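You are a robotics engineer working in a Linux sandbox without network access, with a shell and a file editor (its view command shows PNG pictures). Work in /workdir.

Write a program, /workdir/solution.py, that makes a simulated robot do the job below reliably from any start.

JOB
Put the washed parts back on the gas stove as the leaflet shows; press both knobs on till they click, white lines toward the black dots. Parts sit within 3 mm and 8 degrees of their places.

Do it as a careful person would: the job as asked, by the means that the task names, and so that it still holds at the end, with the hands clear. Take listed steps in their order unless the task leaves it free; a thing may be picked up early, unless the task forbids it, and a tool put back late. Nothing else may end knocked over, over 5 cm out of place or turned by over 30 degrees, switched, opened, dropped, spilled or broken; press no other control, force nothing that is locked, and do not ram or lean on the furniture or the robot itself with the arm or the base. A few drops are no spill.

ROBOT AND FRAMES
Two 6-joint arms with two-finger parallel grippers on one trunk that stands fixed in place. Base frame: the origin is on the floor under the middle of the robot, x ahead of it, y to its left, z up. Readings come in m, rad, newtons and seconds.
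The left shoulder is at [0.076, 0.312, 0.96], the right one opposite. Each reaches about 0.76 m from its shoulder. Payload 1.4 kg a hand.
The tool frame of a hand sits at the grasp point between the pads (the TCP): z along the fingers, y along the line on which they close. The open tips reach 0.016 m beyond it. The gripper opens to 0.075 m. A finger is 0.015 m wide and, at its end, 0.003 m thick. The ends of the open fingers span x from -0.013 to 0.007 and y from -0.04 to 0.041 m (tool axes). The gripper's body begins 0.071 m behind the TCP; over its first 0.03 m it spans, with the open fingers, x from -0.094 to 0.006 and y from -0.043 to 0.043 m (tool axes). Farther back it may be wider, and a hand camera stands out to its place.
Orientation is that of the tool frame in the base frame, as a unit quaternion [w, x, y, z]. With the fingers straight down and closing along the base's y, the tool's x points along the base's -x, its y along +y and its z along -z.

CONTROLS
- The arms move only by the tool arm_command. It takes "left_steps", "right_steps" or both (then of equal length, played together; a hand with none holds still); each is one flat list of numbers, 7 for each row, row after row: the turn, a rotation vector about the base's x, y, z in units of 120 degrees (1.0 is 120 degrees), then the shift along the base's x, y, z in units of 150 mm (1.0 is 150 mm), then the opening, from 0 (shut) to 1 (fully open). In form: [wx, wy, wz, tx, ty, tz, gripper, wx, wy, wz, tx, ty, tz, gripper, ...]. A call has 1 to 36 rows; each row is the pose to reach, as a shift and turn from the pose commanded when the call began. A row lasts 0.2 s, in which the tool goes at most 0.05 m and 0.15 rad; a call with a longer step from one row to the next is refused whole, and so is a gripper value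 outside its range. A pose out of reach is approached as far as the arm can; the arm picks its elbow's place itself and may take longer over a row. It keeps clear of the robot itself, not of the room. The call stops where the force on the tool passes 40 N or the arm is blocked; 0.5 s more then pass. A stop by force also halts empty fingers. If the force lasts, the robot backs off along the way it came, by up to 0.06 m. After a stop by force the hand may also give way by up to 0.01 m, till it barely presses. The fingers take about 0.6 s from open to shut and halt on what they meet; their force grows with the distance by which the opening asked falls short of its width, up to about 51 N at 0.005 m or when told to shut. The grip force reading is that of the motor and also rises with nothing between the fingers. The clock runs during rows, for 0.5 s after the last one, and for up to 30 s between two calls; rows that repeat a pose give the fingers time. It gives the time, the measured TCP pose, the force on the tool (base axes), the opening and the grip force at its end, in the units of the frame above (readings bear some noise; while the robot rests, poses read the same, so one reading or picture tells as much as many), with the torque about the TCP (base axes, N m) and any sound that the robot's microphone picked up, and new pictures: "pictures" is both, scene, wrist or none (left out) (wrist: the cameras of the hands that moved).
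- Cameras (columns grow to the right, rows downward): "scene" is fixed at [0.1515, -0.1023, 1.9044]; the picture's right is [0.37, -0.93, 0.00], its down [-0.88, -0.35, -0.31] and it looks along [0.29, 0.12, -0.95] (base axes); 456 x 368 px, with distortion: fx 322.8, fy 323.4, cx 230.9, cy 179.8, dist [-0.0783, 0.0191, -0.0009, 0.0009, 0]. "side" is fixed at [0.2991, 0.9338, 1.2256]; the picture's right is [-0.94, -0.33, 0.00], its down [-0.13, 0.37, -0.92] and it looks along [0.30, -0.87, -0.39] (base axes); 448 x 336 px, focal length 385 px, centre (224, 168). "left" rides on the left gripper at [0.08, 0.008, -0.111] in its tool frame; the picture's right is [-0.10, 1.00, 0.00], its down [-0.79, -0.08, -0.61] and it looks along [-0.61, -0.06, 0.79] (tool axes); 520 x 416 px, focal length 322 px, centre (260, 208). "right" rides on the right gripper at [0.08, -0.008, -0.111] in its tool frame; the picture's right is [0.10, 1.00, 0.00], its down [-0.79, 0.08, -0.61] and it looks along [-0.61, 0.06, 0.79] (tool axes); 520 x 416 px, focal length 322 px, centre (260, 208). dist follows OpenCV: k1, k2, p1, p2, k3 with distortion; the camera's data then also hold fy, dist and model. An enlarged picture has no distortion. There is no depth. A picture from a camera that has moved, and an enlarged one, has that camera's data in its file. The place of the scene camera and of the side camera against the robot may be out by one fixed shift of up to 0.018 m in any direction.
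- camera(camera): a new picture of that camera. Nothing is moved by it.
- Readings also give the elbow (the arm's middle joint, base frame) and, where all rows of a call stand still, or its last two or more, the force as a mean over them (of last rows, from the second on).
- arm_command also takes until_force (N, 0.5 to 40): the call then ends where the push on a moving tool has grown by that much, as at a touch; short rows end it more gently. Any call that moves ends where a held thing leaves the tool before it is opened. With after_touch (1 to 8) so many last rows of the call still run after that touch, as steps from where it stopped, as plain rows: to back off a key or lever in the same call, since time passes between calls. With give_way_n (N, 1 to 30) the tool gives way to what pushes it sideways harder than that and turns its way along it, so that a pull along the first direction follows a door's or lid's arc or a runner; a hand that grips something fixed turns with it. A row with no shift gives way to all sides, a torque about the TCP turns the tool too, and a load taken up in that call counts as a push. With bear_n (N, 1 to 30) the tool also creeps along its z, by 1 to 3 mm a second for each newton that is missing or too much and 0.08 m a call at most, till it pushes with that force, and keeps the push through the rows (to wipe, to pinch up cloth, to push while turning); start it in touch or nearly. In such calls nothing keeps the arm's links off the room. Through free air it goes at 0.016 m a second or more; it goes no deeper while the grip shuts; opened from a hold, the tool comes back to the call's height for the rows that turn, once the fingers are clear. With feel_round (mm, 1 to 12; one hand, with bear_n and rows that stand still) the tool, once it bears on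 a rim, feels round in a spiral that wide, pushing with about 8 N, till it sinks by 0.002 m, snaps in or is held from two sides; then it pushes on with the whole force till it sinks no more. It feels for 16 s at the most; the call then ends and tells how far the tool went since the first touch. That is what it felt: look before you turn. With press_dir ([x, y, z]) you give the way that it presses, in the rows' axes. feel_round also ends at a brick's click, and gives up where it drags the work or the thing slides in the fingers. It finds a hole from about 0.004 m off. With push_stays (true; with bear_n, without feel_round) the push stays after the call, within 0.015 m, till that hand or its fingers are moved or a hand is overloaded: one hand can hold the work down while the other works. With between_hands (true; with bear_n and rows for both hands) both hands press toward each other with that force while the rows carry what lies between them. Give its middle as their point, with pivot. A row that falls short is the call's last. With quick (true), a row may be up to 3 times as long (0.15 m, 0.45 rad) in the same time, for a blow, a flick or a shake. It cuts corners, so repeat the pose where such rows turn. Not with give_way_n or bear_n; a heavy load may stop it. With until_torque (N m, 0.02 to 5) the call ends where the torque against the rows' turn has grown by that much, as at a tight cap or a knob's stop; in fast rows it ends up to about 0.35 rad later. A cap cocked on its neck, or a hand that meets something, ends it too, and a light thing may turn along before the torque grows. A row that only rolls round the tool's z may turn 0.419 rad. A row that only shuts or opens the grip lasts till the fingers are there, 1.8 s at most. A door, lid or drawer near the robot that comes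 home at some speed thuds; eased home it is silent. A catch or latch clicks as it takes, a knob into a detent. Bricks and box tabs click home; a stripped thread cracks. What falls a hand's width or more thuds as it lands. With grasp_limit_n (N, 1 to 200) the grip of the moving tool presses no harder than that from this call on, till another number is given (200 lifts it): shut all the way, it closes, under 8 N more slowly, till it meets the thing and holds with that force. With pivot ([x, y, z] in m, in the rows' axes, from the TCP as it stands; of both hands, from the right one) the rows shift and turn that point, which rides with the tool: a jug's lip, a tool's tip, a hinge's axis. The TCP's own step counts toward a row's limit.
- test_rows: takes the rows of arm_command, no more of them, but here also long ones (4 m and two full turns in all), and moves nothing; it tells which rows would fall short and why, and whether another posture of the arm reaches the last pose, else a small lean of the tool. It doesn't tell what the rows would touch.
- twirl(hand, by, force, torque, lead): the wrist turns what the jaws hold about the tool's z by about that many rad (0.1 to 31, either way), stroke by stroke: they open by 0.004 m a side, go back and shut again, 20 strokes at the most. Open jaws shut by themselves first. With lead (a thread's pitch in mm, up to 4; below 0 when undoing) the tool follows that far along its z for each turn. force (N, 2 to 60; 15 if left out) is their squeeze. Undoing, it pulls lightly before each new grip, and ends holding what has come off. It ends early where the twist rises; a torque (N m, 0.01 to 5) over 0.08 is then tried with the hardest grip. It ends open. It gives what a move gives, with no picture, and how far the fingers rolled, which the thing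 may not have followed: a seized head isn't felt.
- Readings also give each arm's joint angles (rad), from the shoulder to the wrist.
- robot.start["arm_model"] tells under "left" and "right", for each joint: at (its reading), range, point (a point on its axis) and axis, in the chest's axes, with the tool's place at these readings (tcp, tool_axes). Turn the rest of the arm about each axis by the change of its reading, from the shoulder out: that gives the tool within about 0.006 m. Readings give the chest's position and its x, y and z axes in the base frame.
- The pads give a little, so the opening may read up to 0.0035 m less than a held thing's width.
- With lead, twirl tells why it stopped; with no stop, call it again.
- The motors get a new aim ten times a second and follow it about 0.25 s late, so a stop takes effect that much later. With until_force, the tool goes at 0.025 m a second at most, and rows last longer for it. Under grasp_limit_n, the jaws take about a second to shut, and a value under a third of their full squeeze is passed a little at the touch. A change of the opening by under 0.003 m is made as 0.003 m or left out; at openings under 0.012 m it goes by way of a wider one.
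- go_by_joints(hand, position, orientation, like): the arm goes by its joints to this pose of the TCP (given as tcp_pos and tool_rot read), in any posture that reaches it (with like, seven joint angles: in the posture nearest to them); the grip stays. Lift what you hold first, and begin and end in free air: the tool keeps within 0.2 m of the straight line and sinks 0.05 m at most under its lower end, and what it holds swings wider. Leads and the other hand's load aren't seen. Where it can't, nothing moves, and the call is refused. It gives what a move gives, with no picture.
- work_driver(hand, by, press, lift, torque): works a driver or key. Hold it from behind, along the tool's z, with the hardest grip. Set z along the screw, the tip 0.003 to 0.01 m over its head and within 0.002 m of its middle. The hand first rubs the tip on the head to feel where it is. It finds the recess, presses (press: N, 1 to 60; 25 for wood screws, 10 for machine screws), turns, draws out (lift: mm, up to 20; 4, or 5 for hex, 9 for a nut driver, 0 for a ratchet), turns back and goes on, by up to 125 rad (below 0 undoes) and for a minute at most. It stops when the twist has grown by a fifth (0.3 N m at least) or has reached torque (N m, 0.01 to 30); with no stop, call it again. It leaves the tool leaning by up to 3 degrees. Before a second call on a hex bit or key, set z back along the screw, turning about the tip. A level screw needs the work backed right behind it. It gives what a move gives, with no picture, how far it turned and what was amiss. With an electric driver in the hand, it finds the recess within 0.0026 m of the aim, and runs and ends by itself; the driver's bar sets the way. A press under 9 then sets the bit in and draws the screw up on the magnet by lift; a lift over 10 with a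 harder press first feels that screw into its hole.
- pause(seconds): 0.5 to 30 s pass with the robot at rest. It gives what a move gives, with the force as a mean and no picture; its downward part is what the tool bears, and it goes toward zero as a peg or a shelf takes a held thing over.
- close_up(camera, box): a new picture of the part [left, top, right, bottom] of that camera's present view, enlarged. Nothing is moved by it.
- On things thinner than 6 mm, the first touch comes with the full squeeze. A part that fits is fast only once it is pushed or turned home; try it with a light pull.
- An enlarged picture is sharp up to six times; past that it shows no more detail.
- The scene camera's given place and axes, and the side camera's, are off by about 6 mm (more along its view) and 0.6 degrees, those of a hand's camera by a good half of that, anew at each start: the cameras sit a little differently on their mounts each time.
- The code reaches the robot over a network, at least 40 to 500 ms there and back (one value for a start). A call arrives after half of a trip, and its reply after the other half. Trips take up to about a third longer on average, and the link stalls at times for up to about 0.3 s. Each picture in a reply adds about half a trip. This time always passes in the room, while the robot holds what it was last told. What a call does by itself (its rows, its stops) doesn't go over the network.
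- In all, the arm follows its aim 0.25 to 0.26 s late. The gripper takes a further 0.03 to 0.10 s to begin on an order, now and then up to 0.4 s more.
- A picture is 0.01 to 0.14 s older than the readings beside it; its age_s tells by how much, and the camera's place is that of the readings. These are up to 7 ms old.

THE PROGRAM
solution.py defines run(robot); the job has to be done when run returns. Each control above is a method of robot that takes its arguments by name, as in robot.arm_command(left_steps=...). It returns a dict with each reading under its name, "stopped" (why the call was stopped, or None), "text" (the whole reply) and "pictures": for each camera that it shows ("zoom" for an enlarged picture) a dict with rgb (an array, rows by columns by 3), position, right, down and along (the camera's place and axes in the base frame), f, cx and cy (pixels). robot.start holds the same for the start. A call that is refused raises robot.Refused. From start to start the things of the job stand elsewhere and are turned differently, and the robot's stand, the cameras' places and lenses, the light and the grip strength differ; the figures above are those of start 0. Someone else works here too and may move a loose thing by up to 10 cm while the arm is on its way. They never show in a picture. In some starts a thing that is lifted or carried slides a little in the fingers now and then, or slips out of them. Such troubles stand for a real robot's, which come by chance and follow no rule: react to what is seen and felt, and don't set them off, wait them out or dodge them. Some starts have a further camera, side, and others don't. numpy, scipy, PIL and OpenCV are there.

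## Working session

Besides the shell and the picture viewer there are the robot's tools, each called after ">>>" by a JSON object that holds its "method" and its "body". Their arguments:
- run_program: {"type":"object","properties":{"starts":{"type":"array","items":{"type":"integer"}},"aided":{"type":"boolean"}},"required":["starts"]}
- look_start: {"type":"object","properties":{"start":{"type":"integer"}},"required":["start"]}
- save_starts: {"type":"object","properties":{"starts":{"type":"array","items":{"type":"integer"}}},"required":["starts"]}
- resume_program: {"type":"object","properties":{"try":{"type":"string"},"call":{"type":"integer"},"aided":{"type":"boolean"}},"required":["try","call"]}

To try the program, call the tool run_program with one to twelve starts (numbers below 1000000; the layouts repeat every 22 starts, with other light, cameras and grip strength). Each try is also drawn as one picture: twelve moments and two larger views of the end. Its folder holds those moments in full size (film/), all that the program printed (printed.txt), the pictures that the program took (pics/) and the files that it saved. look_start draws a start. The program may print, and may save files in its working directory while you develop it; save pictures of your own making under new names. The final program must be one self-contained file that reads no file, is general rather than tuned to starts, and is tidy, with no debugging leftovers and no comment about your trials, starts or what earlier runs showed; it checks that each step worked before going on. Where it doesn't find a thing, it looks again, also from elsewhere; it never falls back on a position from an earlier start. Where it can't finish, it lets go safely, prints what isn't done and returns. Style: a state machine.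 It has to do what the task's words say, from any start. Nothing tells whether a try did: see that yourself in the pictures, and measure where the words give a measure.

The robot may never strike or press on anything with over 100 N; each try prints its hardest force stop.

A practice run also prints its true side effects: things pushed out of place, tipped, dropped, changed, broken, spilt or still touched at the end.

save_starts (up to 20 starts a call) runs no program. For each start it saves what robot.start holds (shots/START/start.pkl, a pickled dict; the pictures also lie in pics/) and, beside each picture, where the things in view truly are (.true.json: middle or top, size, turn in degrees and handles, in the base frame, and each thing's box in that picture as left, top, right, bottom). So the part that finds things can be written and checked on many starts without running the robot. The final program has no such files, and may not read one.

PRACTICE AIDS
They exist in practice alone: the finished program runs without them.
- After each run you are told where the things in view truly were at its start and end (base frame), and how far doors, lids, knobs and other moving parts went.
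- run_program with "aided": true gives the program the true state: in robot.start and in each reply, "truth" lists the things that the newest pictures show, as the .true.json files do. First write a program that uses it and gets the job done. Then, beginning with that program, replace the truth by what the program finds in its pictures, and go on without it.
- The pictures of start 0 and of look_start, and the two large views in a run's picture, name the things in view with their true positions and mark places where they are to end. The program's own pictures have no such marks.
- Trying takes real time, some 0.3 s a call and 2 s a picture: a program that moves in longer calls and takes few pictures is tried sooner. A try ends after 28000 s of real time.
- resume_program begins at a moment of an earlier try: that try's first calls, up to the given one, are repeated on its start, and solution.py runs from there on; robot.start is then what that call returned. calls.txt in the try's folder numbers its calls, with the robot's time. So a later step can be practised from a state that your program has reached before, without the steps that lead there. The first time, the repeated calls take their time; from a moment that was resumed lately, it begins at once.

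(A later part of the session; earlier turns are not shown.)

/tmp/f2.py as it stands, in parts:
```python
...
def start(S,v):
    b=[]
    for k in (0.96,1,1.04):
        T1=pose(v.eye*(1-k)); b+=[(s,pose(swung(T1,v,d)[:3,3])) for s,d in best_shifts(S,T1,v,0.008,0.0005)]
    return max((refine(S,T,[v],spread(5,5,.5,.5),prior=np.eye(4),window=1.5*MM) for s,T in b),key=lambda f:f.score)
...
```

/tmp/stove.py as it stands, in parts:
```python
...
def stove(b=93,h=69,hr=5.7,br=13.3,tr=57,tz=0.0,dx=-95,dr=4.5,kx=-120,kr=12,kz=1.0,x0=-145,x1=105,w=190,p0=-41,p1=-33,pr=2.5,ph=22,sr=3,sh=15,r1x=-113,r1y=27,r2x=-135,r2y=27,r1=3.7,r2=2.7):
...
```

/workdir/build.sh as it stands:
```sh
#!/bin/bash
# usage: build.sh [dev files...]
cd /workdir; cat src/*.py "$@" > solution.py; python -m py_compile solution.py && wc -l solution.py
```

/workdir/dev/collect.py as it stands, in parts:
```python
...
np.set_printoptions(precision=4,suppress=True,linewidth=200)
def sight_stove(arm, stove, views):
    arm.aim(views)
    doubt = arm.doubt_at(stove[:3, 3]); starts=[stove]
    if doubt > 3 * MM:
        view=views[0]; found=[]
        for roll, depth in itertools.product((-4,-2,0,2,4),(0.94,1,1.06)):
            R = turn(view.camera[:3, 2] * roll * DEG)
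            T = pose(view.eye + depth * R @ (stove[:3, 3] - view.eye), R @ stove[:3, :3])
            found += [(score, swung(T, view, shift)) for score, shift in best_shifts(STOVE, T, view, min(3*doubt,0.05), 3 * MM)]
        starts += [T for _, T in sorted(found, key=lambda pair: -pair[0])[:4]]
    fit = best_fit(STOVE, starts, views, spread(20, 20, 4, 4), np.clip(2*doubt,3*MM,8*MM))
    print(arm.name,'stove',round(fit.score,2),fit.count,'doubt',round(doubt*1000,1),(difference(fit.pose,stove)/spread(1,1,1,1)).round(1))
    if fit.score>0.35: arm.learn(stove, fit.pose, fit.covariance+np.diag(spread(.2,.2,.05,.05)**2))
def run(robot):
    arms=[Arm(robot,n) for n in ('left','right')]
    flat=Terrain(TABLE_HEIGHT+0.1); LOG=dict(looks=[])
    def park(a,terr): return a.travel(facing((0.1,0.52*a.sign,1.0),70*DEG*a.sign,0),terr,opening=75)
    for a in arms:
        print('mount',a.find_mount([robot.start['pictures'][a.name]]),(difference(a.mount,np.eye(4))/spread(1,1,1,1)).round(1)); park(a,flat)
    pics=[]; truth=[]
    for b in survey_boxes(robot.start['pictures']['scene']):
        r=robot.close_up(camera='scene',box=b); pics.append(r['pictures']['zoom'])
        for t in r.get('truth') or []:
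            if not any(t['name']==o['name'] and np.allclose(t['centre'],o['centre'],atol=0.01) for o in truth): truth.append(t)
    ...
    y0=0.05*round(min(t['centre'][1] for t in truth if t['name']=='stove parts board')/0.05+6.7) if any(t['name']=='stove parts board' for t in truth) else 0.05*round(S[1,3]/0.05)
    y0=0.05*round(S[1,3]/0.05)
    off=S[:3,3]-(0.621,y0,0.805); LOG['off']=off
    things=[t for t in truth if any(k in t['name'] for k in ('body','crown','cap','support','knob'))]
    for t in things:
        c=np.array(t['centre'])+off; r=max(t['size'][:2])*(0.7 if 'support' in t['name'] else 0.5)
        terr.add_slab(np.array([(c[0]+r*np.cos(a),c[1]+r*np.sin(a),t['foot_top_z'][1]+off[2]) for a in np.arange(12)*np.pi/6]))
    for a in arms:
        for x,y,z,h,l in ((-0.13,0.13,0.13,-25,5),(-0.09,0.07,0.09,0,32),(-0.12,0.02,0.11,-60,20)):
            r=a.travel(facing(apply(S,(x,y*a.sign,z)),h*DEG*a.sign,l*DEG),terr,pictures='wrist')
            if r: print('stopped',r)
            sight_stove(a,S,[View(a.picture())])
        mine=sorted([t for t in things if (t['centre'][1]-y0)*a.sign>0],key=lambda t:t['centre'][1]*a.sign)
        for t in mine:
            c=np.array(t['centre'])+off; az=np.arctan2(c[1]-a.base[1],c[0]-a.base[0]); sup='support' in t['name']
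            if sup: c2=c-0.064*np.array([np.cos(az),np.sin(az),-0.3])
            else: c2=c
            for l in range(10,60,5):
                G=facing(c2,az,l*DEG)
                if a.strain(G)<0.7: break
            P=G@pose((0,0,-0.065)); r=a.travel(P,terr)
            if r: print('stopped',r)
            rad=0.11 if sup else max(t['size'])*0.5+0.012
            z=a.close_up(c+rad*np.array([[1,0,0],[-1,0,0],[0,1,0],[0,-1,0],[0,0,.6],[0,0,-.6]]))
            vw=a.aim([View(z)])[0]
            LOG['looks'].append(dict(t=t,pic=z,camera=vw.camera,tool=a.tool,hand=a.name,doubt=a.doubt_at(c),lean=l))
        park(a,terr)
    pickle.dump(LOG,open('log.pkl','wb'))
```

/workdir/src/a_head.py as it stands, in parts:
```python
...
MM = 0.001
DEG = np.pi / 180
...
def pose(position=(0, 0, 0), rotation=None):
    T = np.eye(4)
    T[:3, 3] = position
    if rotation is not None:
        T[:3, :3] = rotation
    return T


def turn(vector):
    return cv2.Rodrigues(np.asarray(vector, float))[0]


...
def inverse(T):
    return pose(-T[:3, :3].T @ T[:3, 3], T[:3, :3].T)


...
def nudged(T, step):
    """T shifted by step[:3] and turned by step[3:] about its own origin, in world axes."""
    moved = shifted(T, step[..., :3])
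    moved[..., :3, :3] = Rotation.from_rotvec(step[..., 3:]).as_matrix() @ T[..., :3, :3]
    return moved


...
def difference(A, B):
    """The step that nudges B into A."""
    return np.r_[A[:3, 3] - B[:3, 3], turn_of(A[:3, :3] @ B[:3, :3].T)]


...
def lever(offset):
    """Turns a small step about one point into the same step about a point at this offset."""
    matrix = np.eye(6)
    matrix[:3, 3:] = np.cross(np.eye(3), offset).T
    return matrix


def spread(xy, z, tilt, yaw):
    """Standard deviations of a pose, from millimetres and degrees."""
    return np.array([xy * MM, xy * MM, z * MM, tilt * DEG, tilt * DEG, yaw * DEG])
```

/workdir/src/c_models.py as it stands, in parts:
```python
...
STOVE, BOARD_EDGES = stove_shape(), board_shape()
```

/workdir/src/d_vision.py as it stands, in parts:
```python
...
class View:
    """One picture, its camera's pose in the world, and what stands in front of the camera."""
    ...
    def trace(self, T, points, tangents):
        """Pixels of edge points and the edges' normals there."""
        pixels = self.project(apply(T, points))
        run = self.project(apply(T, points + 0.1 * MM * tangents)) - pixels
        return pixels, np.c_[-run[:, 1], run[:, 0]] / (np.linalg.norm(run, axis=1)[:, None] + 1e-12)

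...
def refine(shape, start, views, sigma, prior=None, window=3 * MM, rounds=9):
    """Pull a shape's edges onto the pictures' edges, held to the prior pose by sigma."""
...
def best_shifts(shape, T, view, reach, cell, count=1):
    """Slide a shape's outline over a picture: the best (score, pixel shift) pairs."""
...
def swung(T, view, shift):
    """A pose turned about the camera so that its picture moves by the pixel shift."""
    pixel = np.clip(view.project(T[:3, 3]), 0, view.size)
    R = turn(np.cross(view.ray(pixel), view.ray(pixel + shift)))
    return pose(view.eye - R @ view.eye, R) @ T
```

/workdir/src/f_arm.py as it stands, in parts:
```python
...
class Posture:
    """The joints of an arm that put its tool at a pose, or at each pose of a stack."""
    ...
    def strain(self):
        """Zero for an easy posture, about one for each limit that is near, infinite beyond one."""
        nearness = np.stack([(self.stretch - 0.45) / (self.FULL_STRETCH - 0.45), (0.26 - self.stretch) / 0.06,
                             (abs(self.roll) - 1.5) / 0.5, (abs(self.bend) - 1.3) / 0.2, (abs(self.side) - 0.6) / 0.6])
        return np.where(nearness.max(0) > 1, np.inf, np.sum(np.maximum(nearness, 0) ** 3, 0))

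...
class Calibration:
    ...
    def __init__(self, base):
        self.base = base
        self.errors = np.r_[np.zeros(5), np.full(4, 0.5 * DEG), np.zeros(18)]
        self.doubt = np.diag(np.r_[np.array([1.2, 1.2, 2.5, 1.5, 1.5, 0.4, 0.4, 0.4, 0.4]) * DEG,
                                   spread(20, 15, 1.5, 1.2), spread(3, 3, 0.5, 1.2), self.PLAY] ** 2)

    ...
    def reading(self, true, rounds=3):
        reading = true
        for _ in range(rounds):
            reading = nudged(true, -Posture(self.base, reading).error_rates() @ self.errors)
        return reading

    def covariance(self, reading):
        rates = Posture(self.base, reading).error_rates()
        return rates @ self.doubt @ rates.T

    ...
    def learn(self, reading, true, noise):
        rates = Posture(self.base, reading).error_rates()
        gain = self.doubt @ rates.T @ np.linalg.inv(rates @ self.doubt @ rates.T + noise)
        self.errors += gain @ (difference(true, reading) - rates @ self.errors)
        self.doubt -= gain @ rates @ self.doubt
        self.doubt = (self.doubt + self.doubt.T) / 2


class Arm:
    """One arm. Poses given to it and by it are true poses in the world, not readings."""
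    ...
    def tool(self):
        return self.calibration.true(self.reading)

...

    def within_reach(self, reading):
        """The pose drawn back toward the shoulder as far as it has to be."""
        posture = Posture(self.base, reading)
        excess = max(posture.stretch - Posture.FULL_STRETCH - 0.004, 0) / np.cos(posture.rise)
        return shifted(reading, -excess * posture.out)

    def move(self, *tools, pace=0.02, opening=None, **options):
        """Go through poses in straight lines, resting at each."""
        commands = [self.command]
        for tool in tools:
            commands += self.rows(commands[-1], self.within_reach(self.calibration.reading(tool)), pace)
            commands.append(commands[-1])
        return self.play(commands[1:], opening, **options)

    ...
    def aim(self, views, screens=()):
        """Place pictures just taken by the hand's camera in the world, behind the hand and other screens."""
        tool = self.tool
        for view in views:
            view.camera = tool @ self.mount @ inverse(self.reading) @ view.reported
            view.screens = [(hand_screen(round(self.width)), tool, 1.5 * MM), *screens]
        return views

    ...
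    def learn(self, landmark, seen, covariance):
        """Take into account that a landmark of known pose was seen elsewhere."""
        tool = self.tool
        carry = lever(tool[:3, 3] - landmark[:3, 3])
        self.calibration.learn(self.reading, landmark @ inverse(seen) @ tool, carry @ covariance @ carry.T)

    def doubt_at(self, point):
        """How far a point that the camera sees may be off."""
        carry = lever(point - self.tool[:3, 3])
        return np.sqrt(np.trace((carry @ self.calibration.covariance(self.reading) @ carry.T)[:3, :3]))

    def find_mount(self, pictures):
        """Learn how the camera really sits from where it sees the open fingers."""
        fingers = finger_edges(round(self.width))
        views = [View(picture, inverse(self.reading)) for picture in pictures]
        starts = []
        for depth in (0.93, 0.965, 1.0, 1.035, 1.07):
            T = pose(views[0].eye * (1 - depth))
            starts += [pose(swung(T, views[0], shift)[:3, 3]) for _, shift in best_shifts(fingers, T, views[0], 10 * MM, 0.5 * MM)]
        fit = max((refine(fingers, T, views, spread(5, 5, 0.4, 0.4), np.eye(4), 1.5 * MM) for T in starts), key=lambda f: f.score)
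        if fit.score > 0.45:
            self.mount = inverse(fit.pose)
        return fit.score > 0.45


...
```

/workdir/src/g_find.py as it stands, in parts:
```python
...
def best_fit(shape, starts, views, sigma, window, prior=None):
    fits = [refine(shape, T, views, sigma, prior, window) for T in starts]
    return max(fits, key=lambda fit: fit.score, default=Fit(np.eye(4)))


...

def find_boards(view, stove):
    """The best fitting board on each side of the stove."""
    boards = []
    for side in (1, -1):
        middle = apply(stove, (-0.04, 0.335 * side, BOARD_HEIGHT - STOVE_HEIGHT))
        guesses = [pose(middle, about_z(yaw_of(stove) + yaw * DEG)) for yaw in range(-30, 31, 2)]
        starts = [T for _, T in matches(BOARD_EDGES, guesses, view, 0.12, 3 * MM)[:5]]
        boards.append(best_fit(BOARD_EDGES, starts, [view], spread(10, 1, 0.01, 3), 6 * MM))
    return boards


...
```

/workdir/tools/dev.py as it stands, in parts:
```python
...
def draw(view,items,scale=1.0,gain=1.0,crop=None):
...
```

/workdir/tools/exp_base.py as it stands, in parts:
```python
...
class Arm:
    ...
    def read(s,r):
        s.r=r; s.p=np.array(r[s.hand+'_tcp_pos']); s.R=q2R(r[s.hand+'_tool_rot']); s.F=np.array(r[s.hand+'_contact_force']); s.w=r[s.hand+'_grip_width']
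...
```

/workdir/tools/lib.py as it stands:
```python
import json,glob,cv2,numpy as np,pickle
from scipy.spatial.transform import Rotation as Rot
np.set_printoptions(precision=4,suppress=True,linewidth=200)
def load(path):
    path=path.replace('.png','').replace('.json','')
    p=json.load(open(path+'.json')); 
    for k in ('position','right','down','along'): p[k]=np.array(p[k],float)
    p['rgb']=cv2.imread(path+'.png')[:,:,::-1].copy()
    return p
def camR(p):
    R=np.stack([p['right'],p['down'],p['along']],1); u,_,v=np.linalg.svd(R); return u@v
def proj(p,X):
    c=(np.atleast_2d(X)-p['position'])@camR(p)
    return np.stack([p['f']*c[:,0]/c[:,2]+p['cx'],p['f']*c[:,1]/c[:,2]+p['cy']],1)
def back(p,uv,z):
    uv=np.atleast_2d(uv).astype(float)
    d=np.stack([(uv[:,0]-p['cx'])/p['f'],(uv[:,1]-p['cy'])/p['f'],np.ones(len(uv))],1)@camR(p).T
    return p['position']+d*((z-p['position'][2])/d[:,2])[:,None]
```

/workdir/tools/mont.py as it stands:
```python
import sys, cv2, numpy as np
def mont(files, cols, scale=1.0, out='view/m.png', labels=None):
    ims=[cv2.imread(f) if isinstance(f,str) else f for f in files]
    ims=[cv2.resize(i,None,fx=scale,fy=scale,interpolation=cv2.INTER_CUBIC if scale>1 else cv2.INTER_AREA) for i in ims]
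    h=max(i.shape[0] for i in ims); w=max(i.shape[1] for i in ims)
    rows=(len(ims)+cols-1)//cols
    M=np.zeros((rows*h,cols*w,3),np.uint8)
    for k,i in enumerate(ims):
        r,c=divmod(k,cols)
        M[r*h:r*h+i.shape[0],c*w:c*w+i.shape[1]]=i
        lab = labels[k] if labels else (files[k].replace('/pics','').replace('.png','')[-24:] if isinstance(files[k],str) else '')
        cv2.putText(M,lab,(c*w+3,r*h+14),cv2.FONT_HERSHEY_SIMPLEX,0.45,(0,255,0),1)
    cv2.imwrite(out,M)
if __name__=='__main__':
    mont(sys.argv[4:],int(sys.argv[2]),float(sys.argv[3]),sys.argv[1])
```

View /workdir/runs/010_start1/film.png

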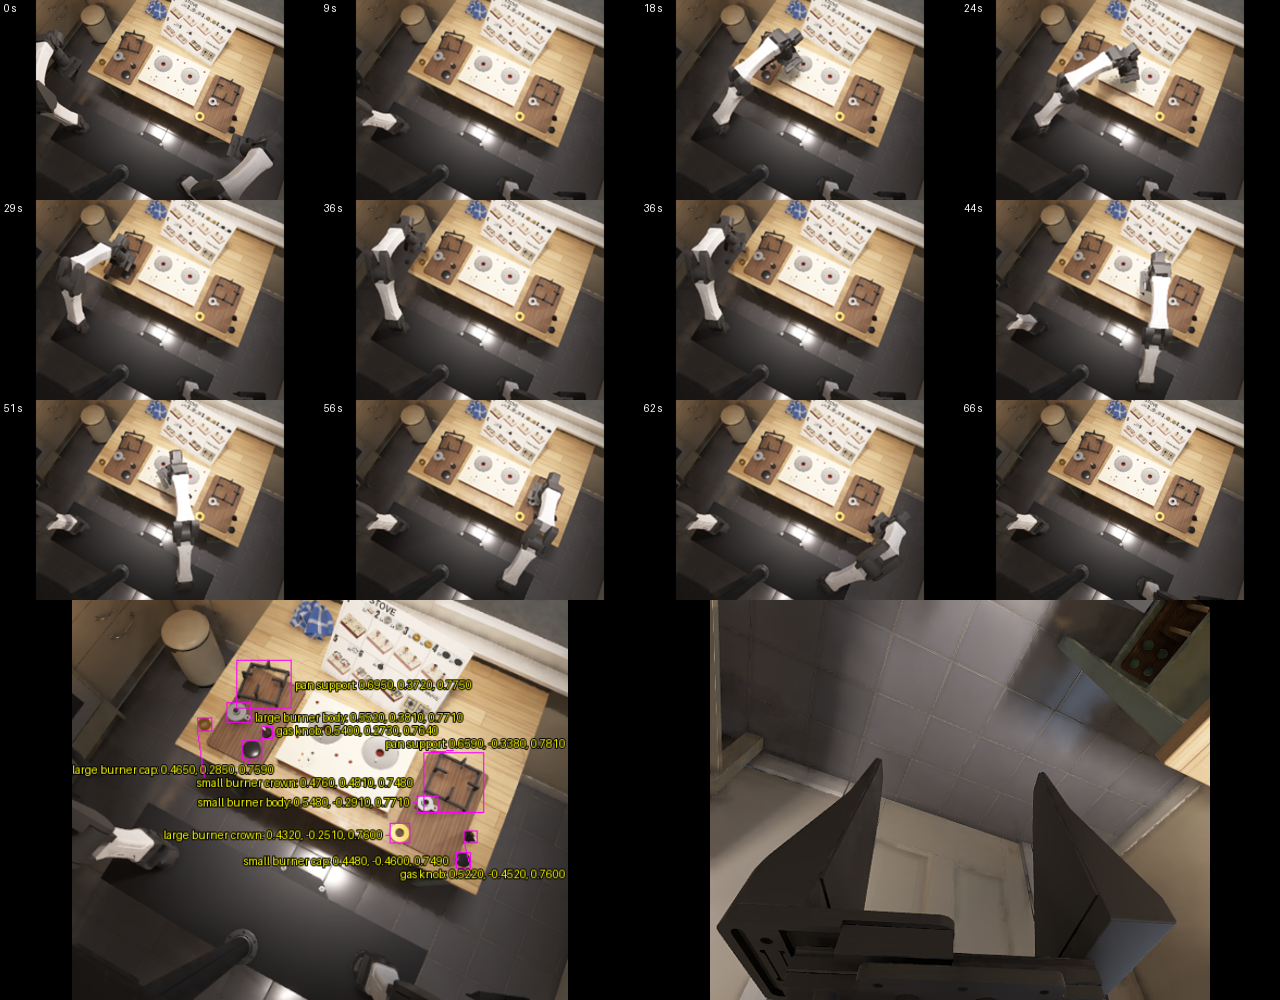

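```bash
cd /workdir; cat runs/010_start1/calls.txt | tr '\n' ';'; ls runs/010_start1/pics | grep png | tr '\n' ' '
```

```text
1 4.5 s arm_command;2 9.3 s arm_command;3 9.6 s close_up;4 9.8 s close_up;5 10.0 s close_up;6 10.1 s close_up;7 10.3 s close_up;8 10.5 s close_up;9 10.7 s close_up;10 10.8 s close_up;11 11.0 s close_up;12 11.2 s close_up;13 17.9 s arm_command;14 20.7 s arm_command;15 24.2 s arm_command;16 27.3 s arm_command;17 27.4 s close_up;18 29.1 s arm_command;19 29.3 s close_up;20 31.6 s arm_command;21 31.7 s close_up;22 33.4 s arm_command;23 33.5 s close_up;24 35.6 s arm_command;25 35.8 s close_up;26 39.7 s arm_command;27 43.9 s arm_command;28 47.1 s arm_command;29 50.5 s arm_command;30 53.8 s arm_command;31 53.9 s close_up;32 56.2 s arm_command;33 56.3 s close_up;34 58.4 s arm_command;35 58.5 s close_up;36 60.6 s arm_command;37 60.8 s close_up;38 62.5 s arm_command;39 62.6 s close_up;40 66.3 s arm_command;000_left.png 000_right.png 000_scene.png 000_side.png 004_zoom.png 005_zoom.png 006_zoom.png 007_zoom.png 008_zoom.png 009_zoom.png 010_zoom.png 011_zoom.png 012_zoom.png 013_zoom.png 014_left.png 016_left.png 017_left.png 020_zoom.png 022_zoom.png 025_zoom.png 027_zoom.png 030_zoom.png 032_right.png 034_right.png 035_right.png 038_zoom.png 041_zoom.png 043_zoom.png 045_zoom.png 048_zoom.png 
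```

```bash
cd /workdir; cat > /tmp/t4.py <<'E'
exec(open('/workdir/tools/dev.py').read())
L=pickle.load(open('runs/010_start1/log.pkl','rb')); S=L['stove']
s=pickle.load(open('shots/1/start.pkl','rb')); ims=[]
class R: start=s
for hand,ns in (('left',(14,16,17)),('right',(32,34,35))):
    a=Arm(R,hand); a.find_mount([s['pictures'][hand]])
    for n in ns:
        v=View(load(f'runs/010_start1/pics/{n:03d}_{hand}')); a.reading=v.reported@inverse(a.lens.camera); p=Posture(a.base,a.reading)
        a.aim([v]); found=[]
        for roll, depth in itertools.product((-6,-4,-2,0,2,4,6),(0.88,0.94,1,1.06,1.12)):
            Rr = turn(v.camera[:3, 2] * roll * DEG)
            T = pose(v.eye + depth * Rr @ (S[:3, 3] - v.eye), Rr @ S[:3, :3])
            found += [(score, swung(T, v, shift)) for score, shift in best_shifts(STOVE, T, v, 0.05, 3 * MM)]
        f=best_fit(STOVE,[T for _, T in sorted(found, key=lambda pair: -pair[0])[:4]],[v],spread(20,20,4,4),8*MM)
        true=S@inverse(f.pose)@a.tool
        print(hand,a.reading[:3,3],np.round([p.stretch,p.bend,p.roll,p.pitch],3),round(f.score,2),(difference(true,a.reading)/spread(1,1,1,1)).round(1))
        ims.append(draw(v,[(STOVE,f.pose)]))
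mont(ims,3)
E
rm -f view/m.png; python /tmp/t4.py
```

```text
left [0.5004 0.1383 0.9708] [0.504 1.397 0.061 0.24 ] 0.76 [ 3.3 15.2  8.4  2.6  7.  -2. ]
left [0.5059 0.0654 0.9306] [ 0.448  0.751 -0.49   0.508] 0.22 [ 7.  10.2 12.2  4.5  1.7 -1.3]
left [0.514  0.0142 0.9391] [0.497 1.055 0.433 0.443] 0.77 [10.3 16.7 16.9  3.2  3.8 -1.6]
right [ 0.4643 -0.1435  0.9759] [ 0.503  1.526 -0.036  0.112] 0.73 [11.5  3.2 26.8 -1.8 -0.2  2. ]
right [ 0.5222 -0.0741  0.9019] [0.446 0.678 0.484 0.506] 0.19 [ 3.7 -1.9 15.8 -1.  -5.4  1.5]
right [ 0.4945 -0.0248  0.9214] [ 0.497  1.144 -0.419  0.328] 0.49 [12.8  0.7 23.1 -1.9 -1.2  1.8]
```

View /workdir/view/m.png

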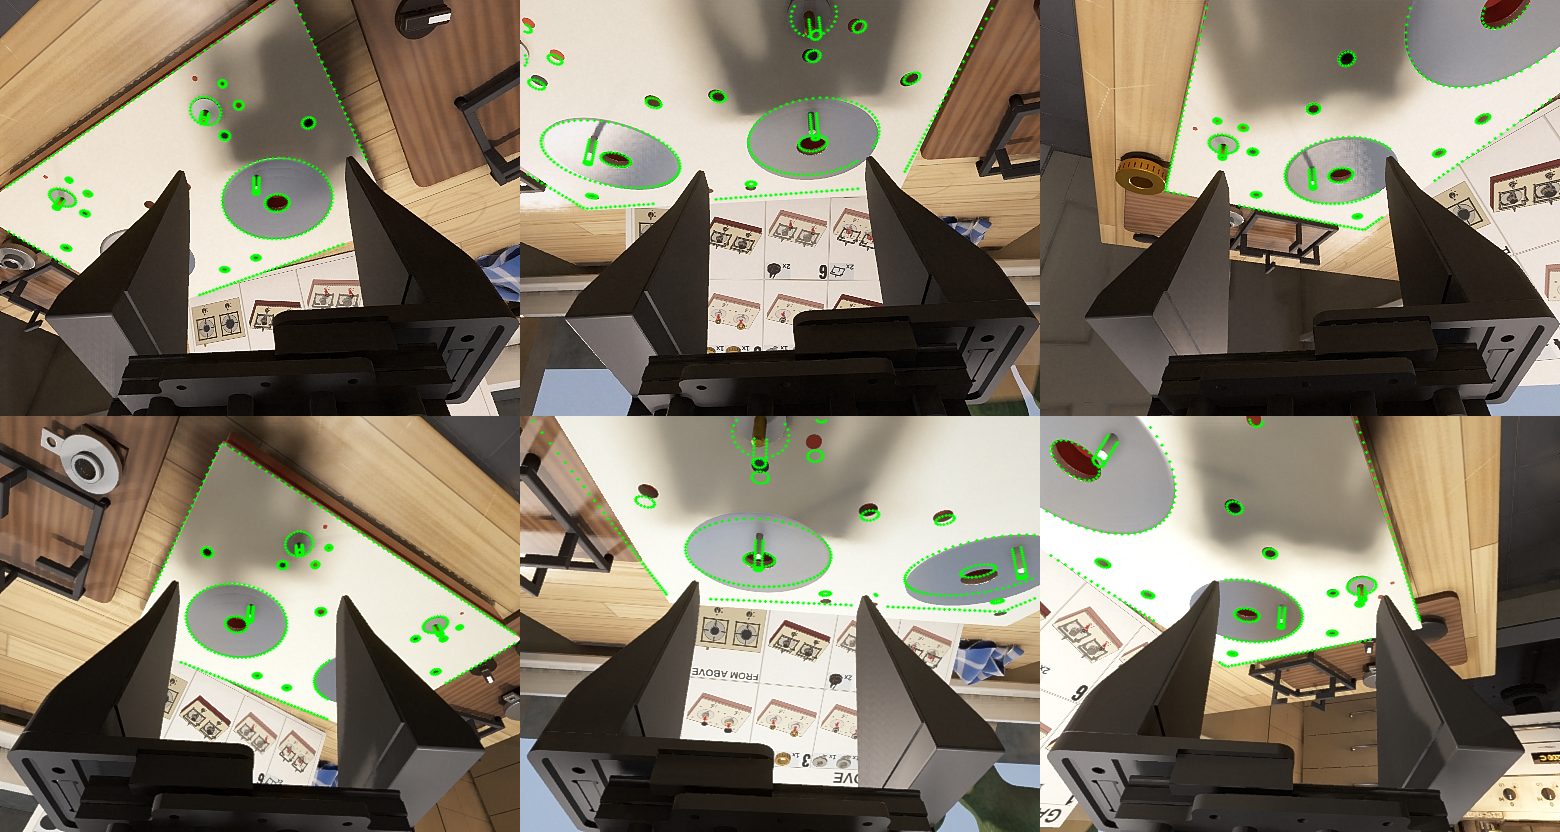

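```bash
cd /workdir; python - <<'E'
s=open('src/f_arm.py').read()
s=s.replace("(abs(self.roll) - 1.5) / 0.5, (abs(self.bend) - 1.3) / 0.2,","(abs(self.roll) - 1.5) / 0.47, (abs(self.bend) - 1.2) / 0.22,")
s=s.replace("spread(20, 15, 1.5, 1.2), spread(3, 3, 0.5, 1.2)","spread(20, 25, 1.5, 1.2), spread(3, 3, 0.5, 1.2)")
a=s.index("    def doubt_at("); b=s.index("    def find_mount(")
s=s[:a]+'''    def doubt_at(self, point):
        """Covariance of the pose in which the camera sees a thing at this point."""
        carry = lever(point - self.tool[:3, 3])
        return carry @ self.calibration.covariance(self.reading) @ carry.T

'''+s[b:]
a=s.index("    def within_reach("); b=s.index("    def move(")
s=s[:a]+'''    def within_reach(self, reading):
        """The pose leaned and drawn back toward the shoulder as far as it has to be."""
        for _ in range(2):
            posture = Posture(self.base, reading)
            too_far = max(posture.stretch - Posture.FULL_STRETCH - 0.003, 0) / np.cos(posture.rise)
            reading = nudged(reading, np.r_[-too_far * posture.out, -max(posture.bend - 1.43, 0) * posture.across])
        return reading

'''+s[b:]
open('src/f_arm.py','w').write(s)
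s=open('src/g_find.py').read()
s=s.replace('''def find_boards(''','''def refind_stove(stove, views, doubt):
    """Fit the stove in pictures from a camera whose pose is in doubt by this covariance."""
    sigma, error = spread(20, 20, 4, 4), np.sqrt(np.trace(doubt[:3, :3]))
    fit = refine(STOVE, stove, views, sigma, window=np.clip(2 * error, 2.5 * MM, 8 * MM), rounds=12)
    if fit.score > 0.6 or (fit.score > 0.45 and error < 3 * MM):
        return fit
    steps = np.random.default_rng(0).multivariate_normal(np.zeros(6), doubt + np.diag(spread(2, 2, 0.5, 0.5) ** 2), 80)
    found = [(score, swung(T, views[0], shift)) for T in (nudged(stove, step) for step in steps)
             for score, shift in best_shifts(STOVE, T, views[0], np.clip(2 * error, 0.01, 0.05), 3 * MM)]
    starts = [refine(STOVE, T, views, sigma, window=10 * MM).pose for _, T in sorted(found, key=lambda pair: -pair[0])[:6]]
    return best_fit(STOVE, starts + [fit.pose], views, sigma, 5 * MM)


def find_boards(''')
open('src/g_find.py','w').write(s)
s=open('dev/collect.py').read()
a=s.index("def sight_stove"); b=s.index("def run(")
s=s[:a]+'''def sight_stove(arm, stove, views):
    arm.aim(views)
    doubt = arm.doubt_at(stove[:3, 3]); fit=refind_stove(stove,views,doubt)
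    print(arm.name,'stove',round(fit.score,2),'doubt',round(np.sqrt(np.trace(doubt[:3,:3]))*1000,1),(difference(fit.pose,stove)/spread(1,1,1,1)).round(1))
    if fit.score>0.45: arm.learn(stove, fit.pose, fit.covariance+np.diag(spread(.2,.2,.05,.05)**2))
'''+s[b:]
s=s.replace("def run(robot):\n","def run(robot):\n    robot=Spy(robot)\n").replace("    pickle.dump(LOG","    robot.dump(); pickle.dump(LOG")
s=s.replace("((-0.13,0.13,0.13,-25,5),(-0.09,0.07,0.09,0,32),(-0.12,0.02,0.11,-60,20))","((-0.12,0.12,0.11,-25,18),(-0.12,0.02,0.08,-60,22),(-0.09,0.07,0.09,0,32))")
s=s.replace("doubt=a.doubt_at(c)","doubt=a.doubt_at(c),reading=a.reading")
open('dev/collect.py','w').write(s)
E
cat > dev/spy.py <<'E'
import pickle, time as _time
np.set_printoptions(precision=4,suppress=True,linewidth=200)
class Spy:
    def __init__(s,robot):
        s.robot=robot; s.start=robot.start; s.Refused=robot.Refused; s.calls=[]; s.t0=_time.time(); s.wait=0
    def __getattr__(s,name):
        f=getattr(s.robot,name)
        def g(**kw):
            t=_time.time(); r=f(**kw); s.wait+=_time.time()-t
            s.calls.append(dict(name=name,kw=kw,wall=_time.time()-t,reply={k:v for k,v in r.items() if k not in('pictures',)}))
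            return r
        return g
    def dump(s):
        pickle.dump(s.calls,open('calls.pkl','wb')); print('wall',round(_time.time()-s.t0),'waited',round(s.wait),'cpu',round(_time.process_time()))
E
./build.sh dev/spy.py dev/collect.py
```

```text
1130 solution.py
```

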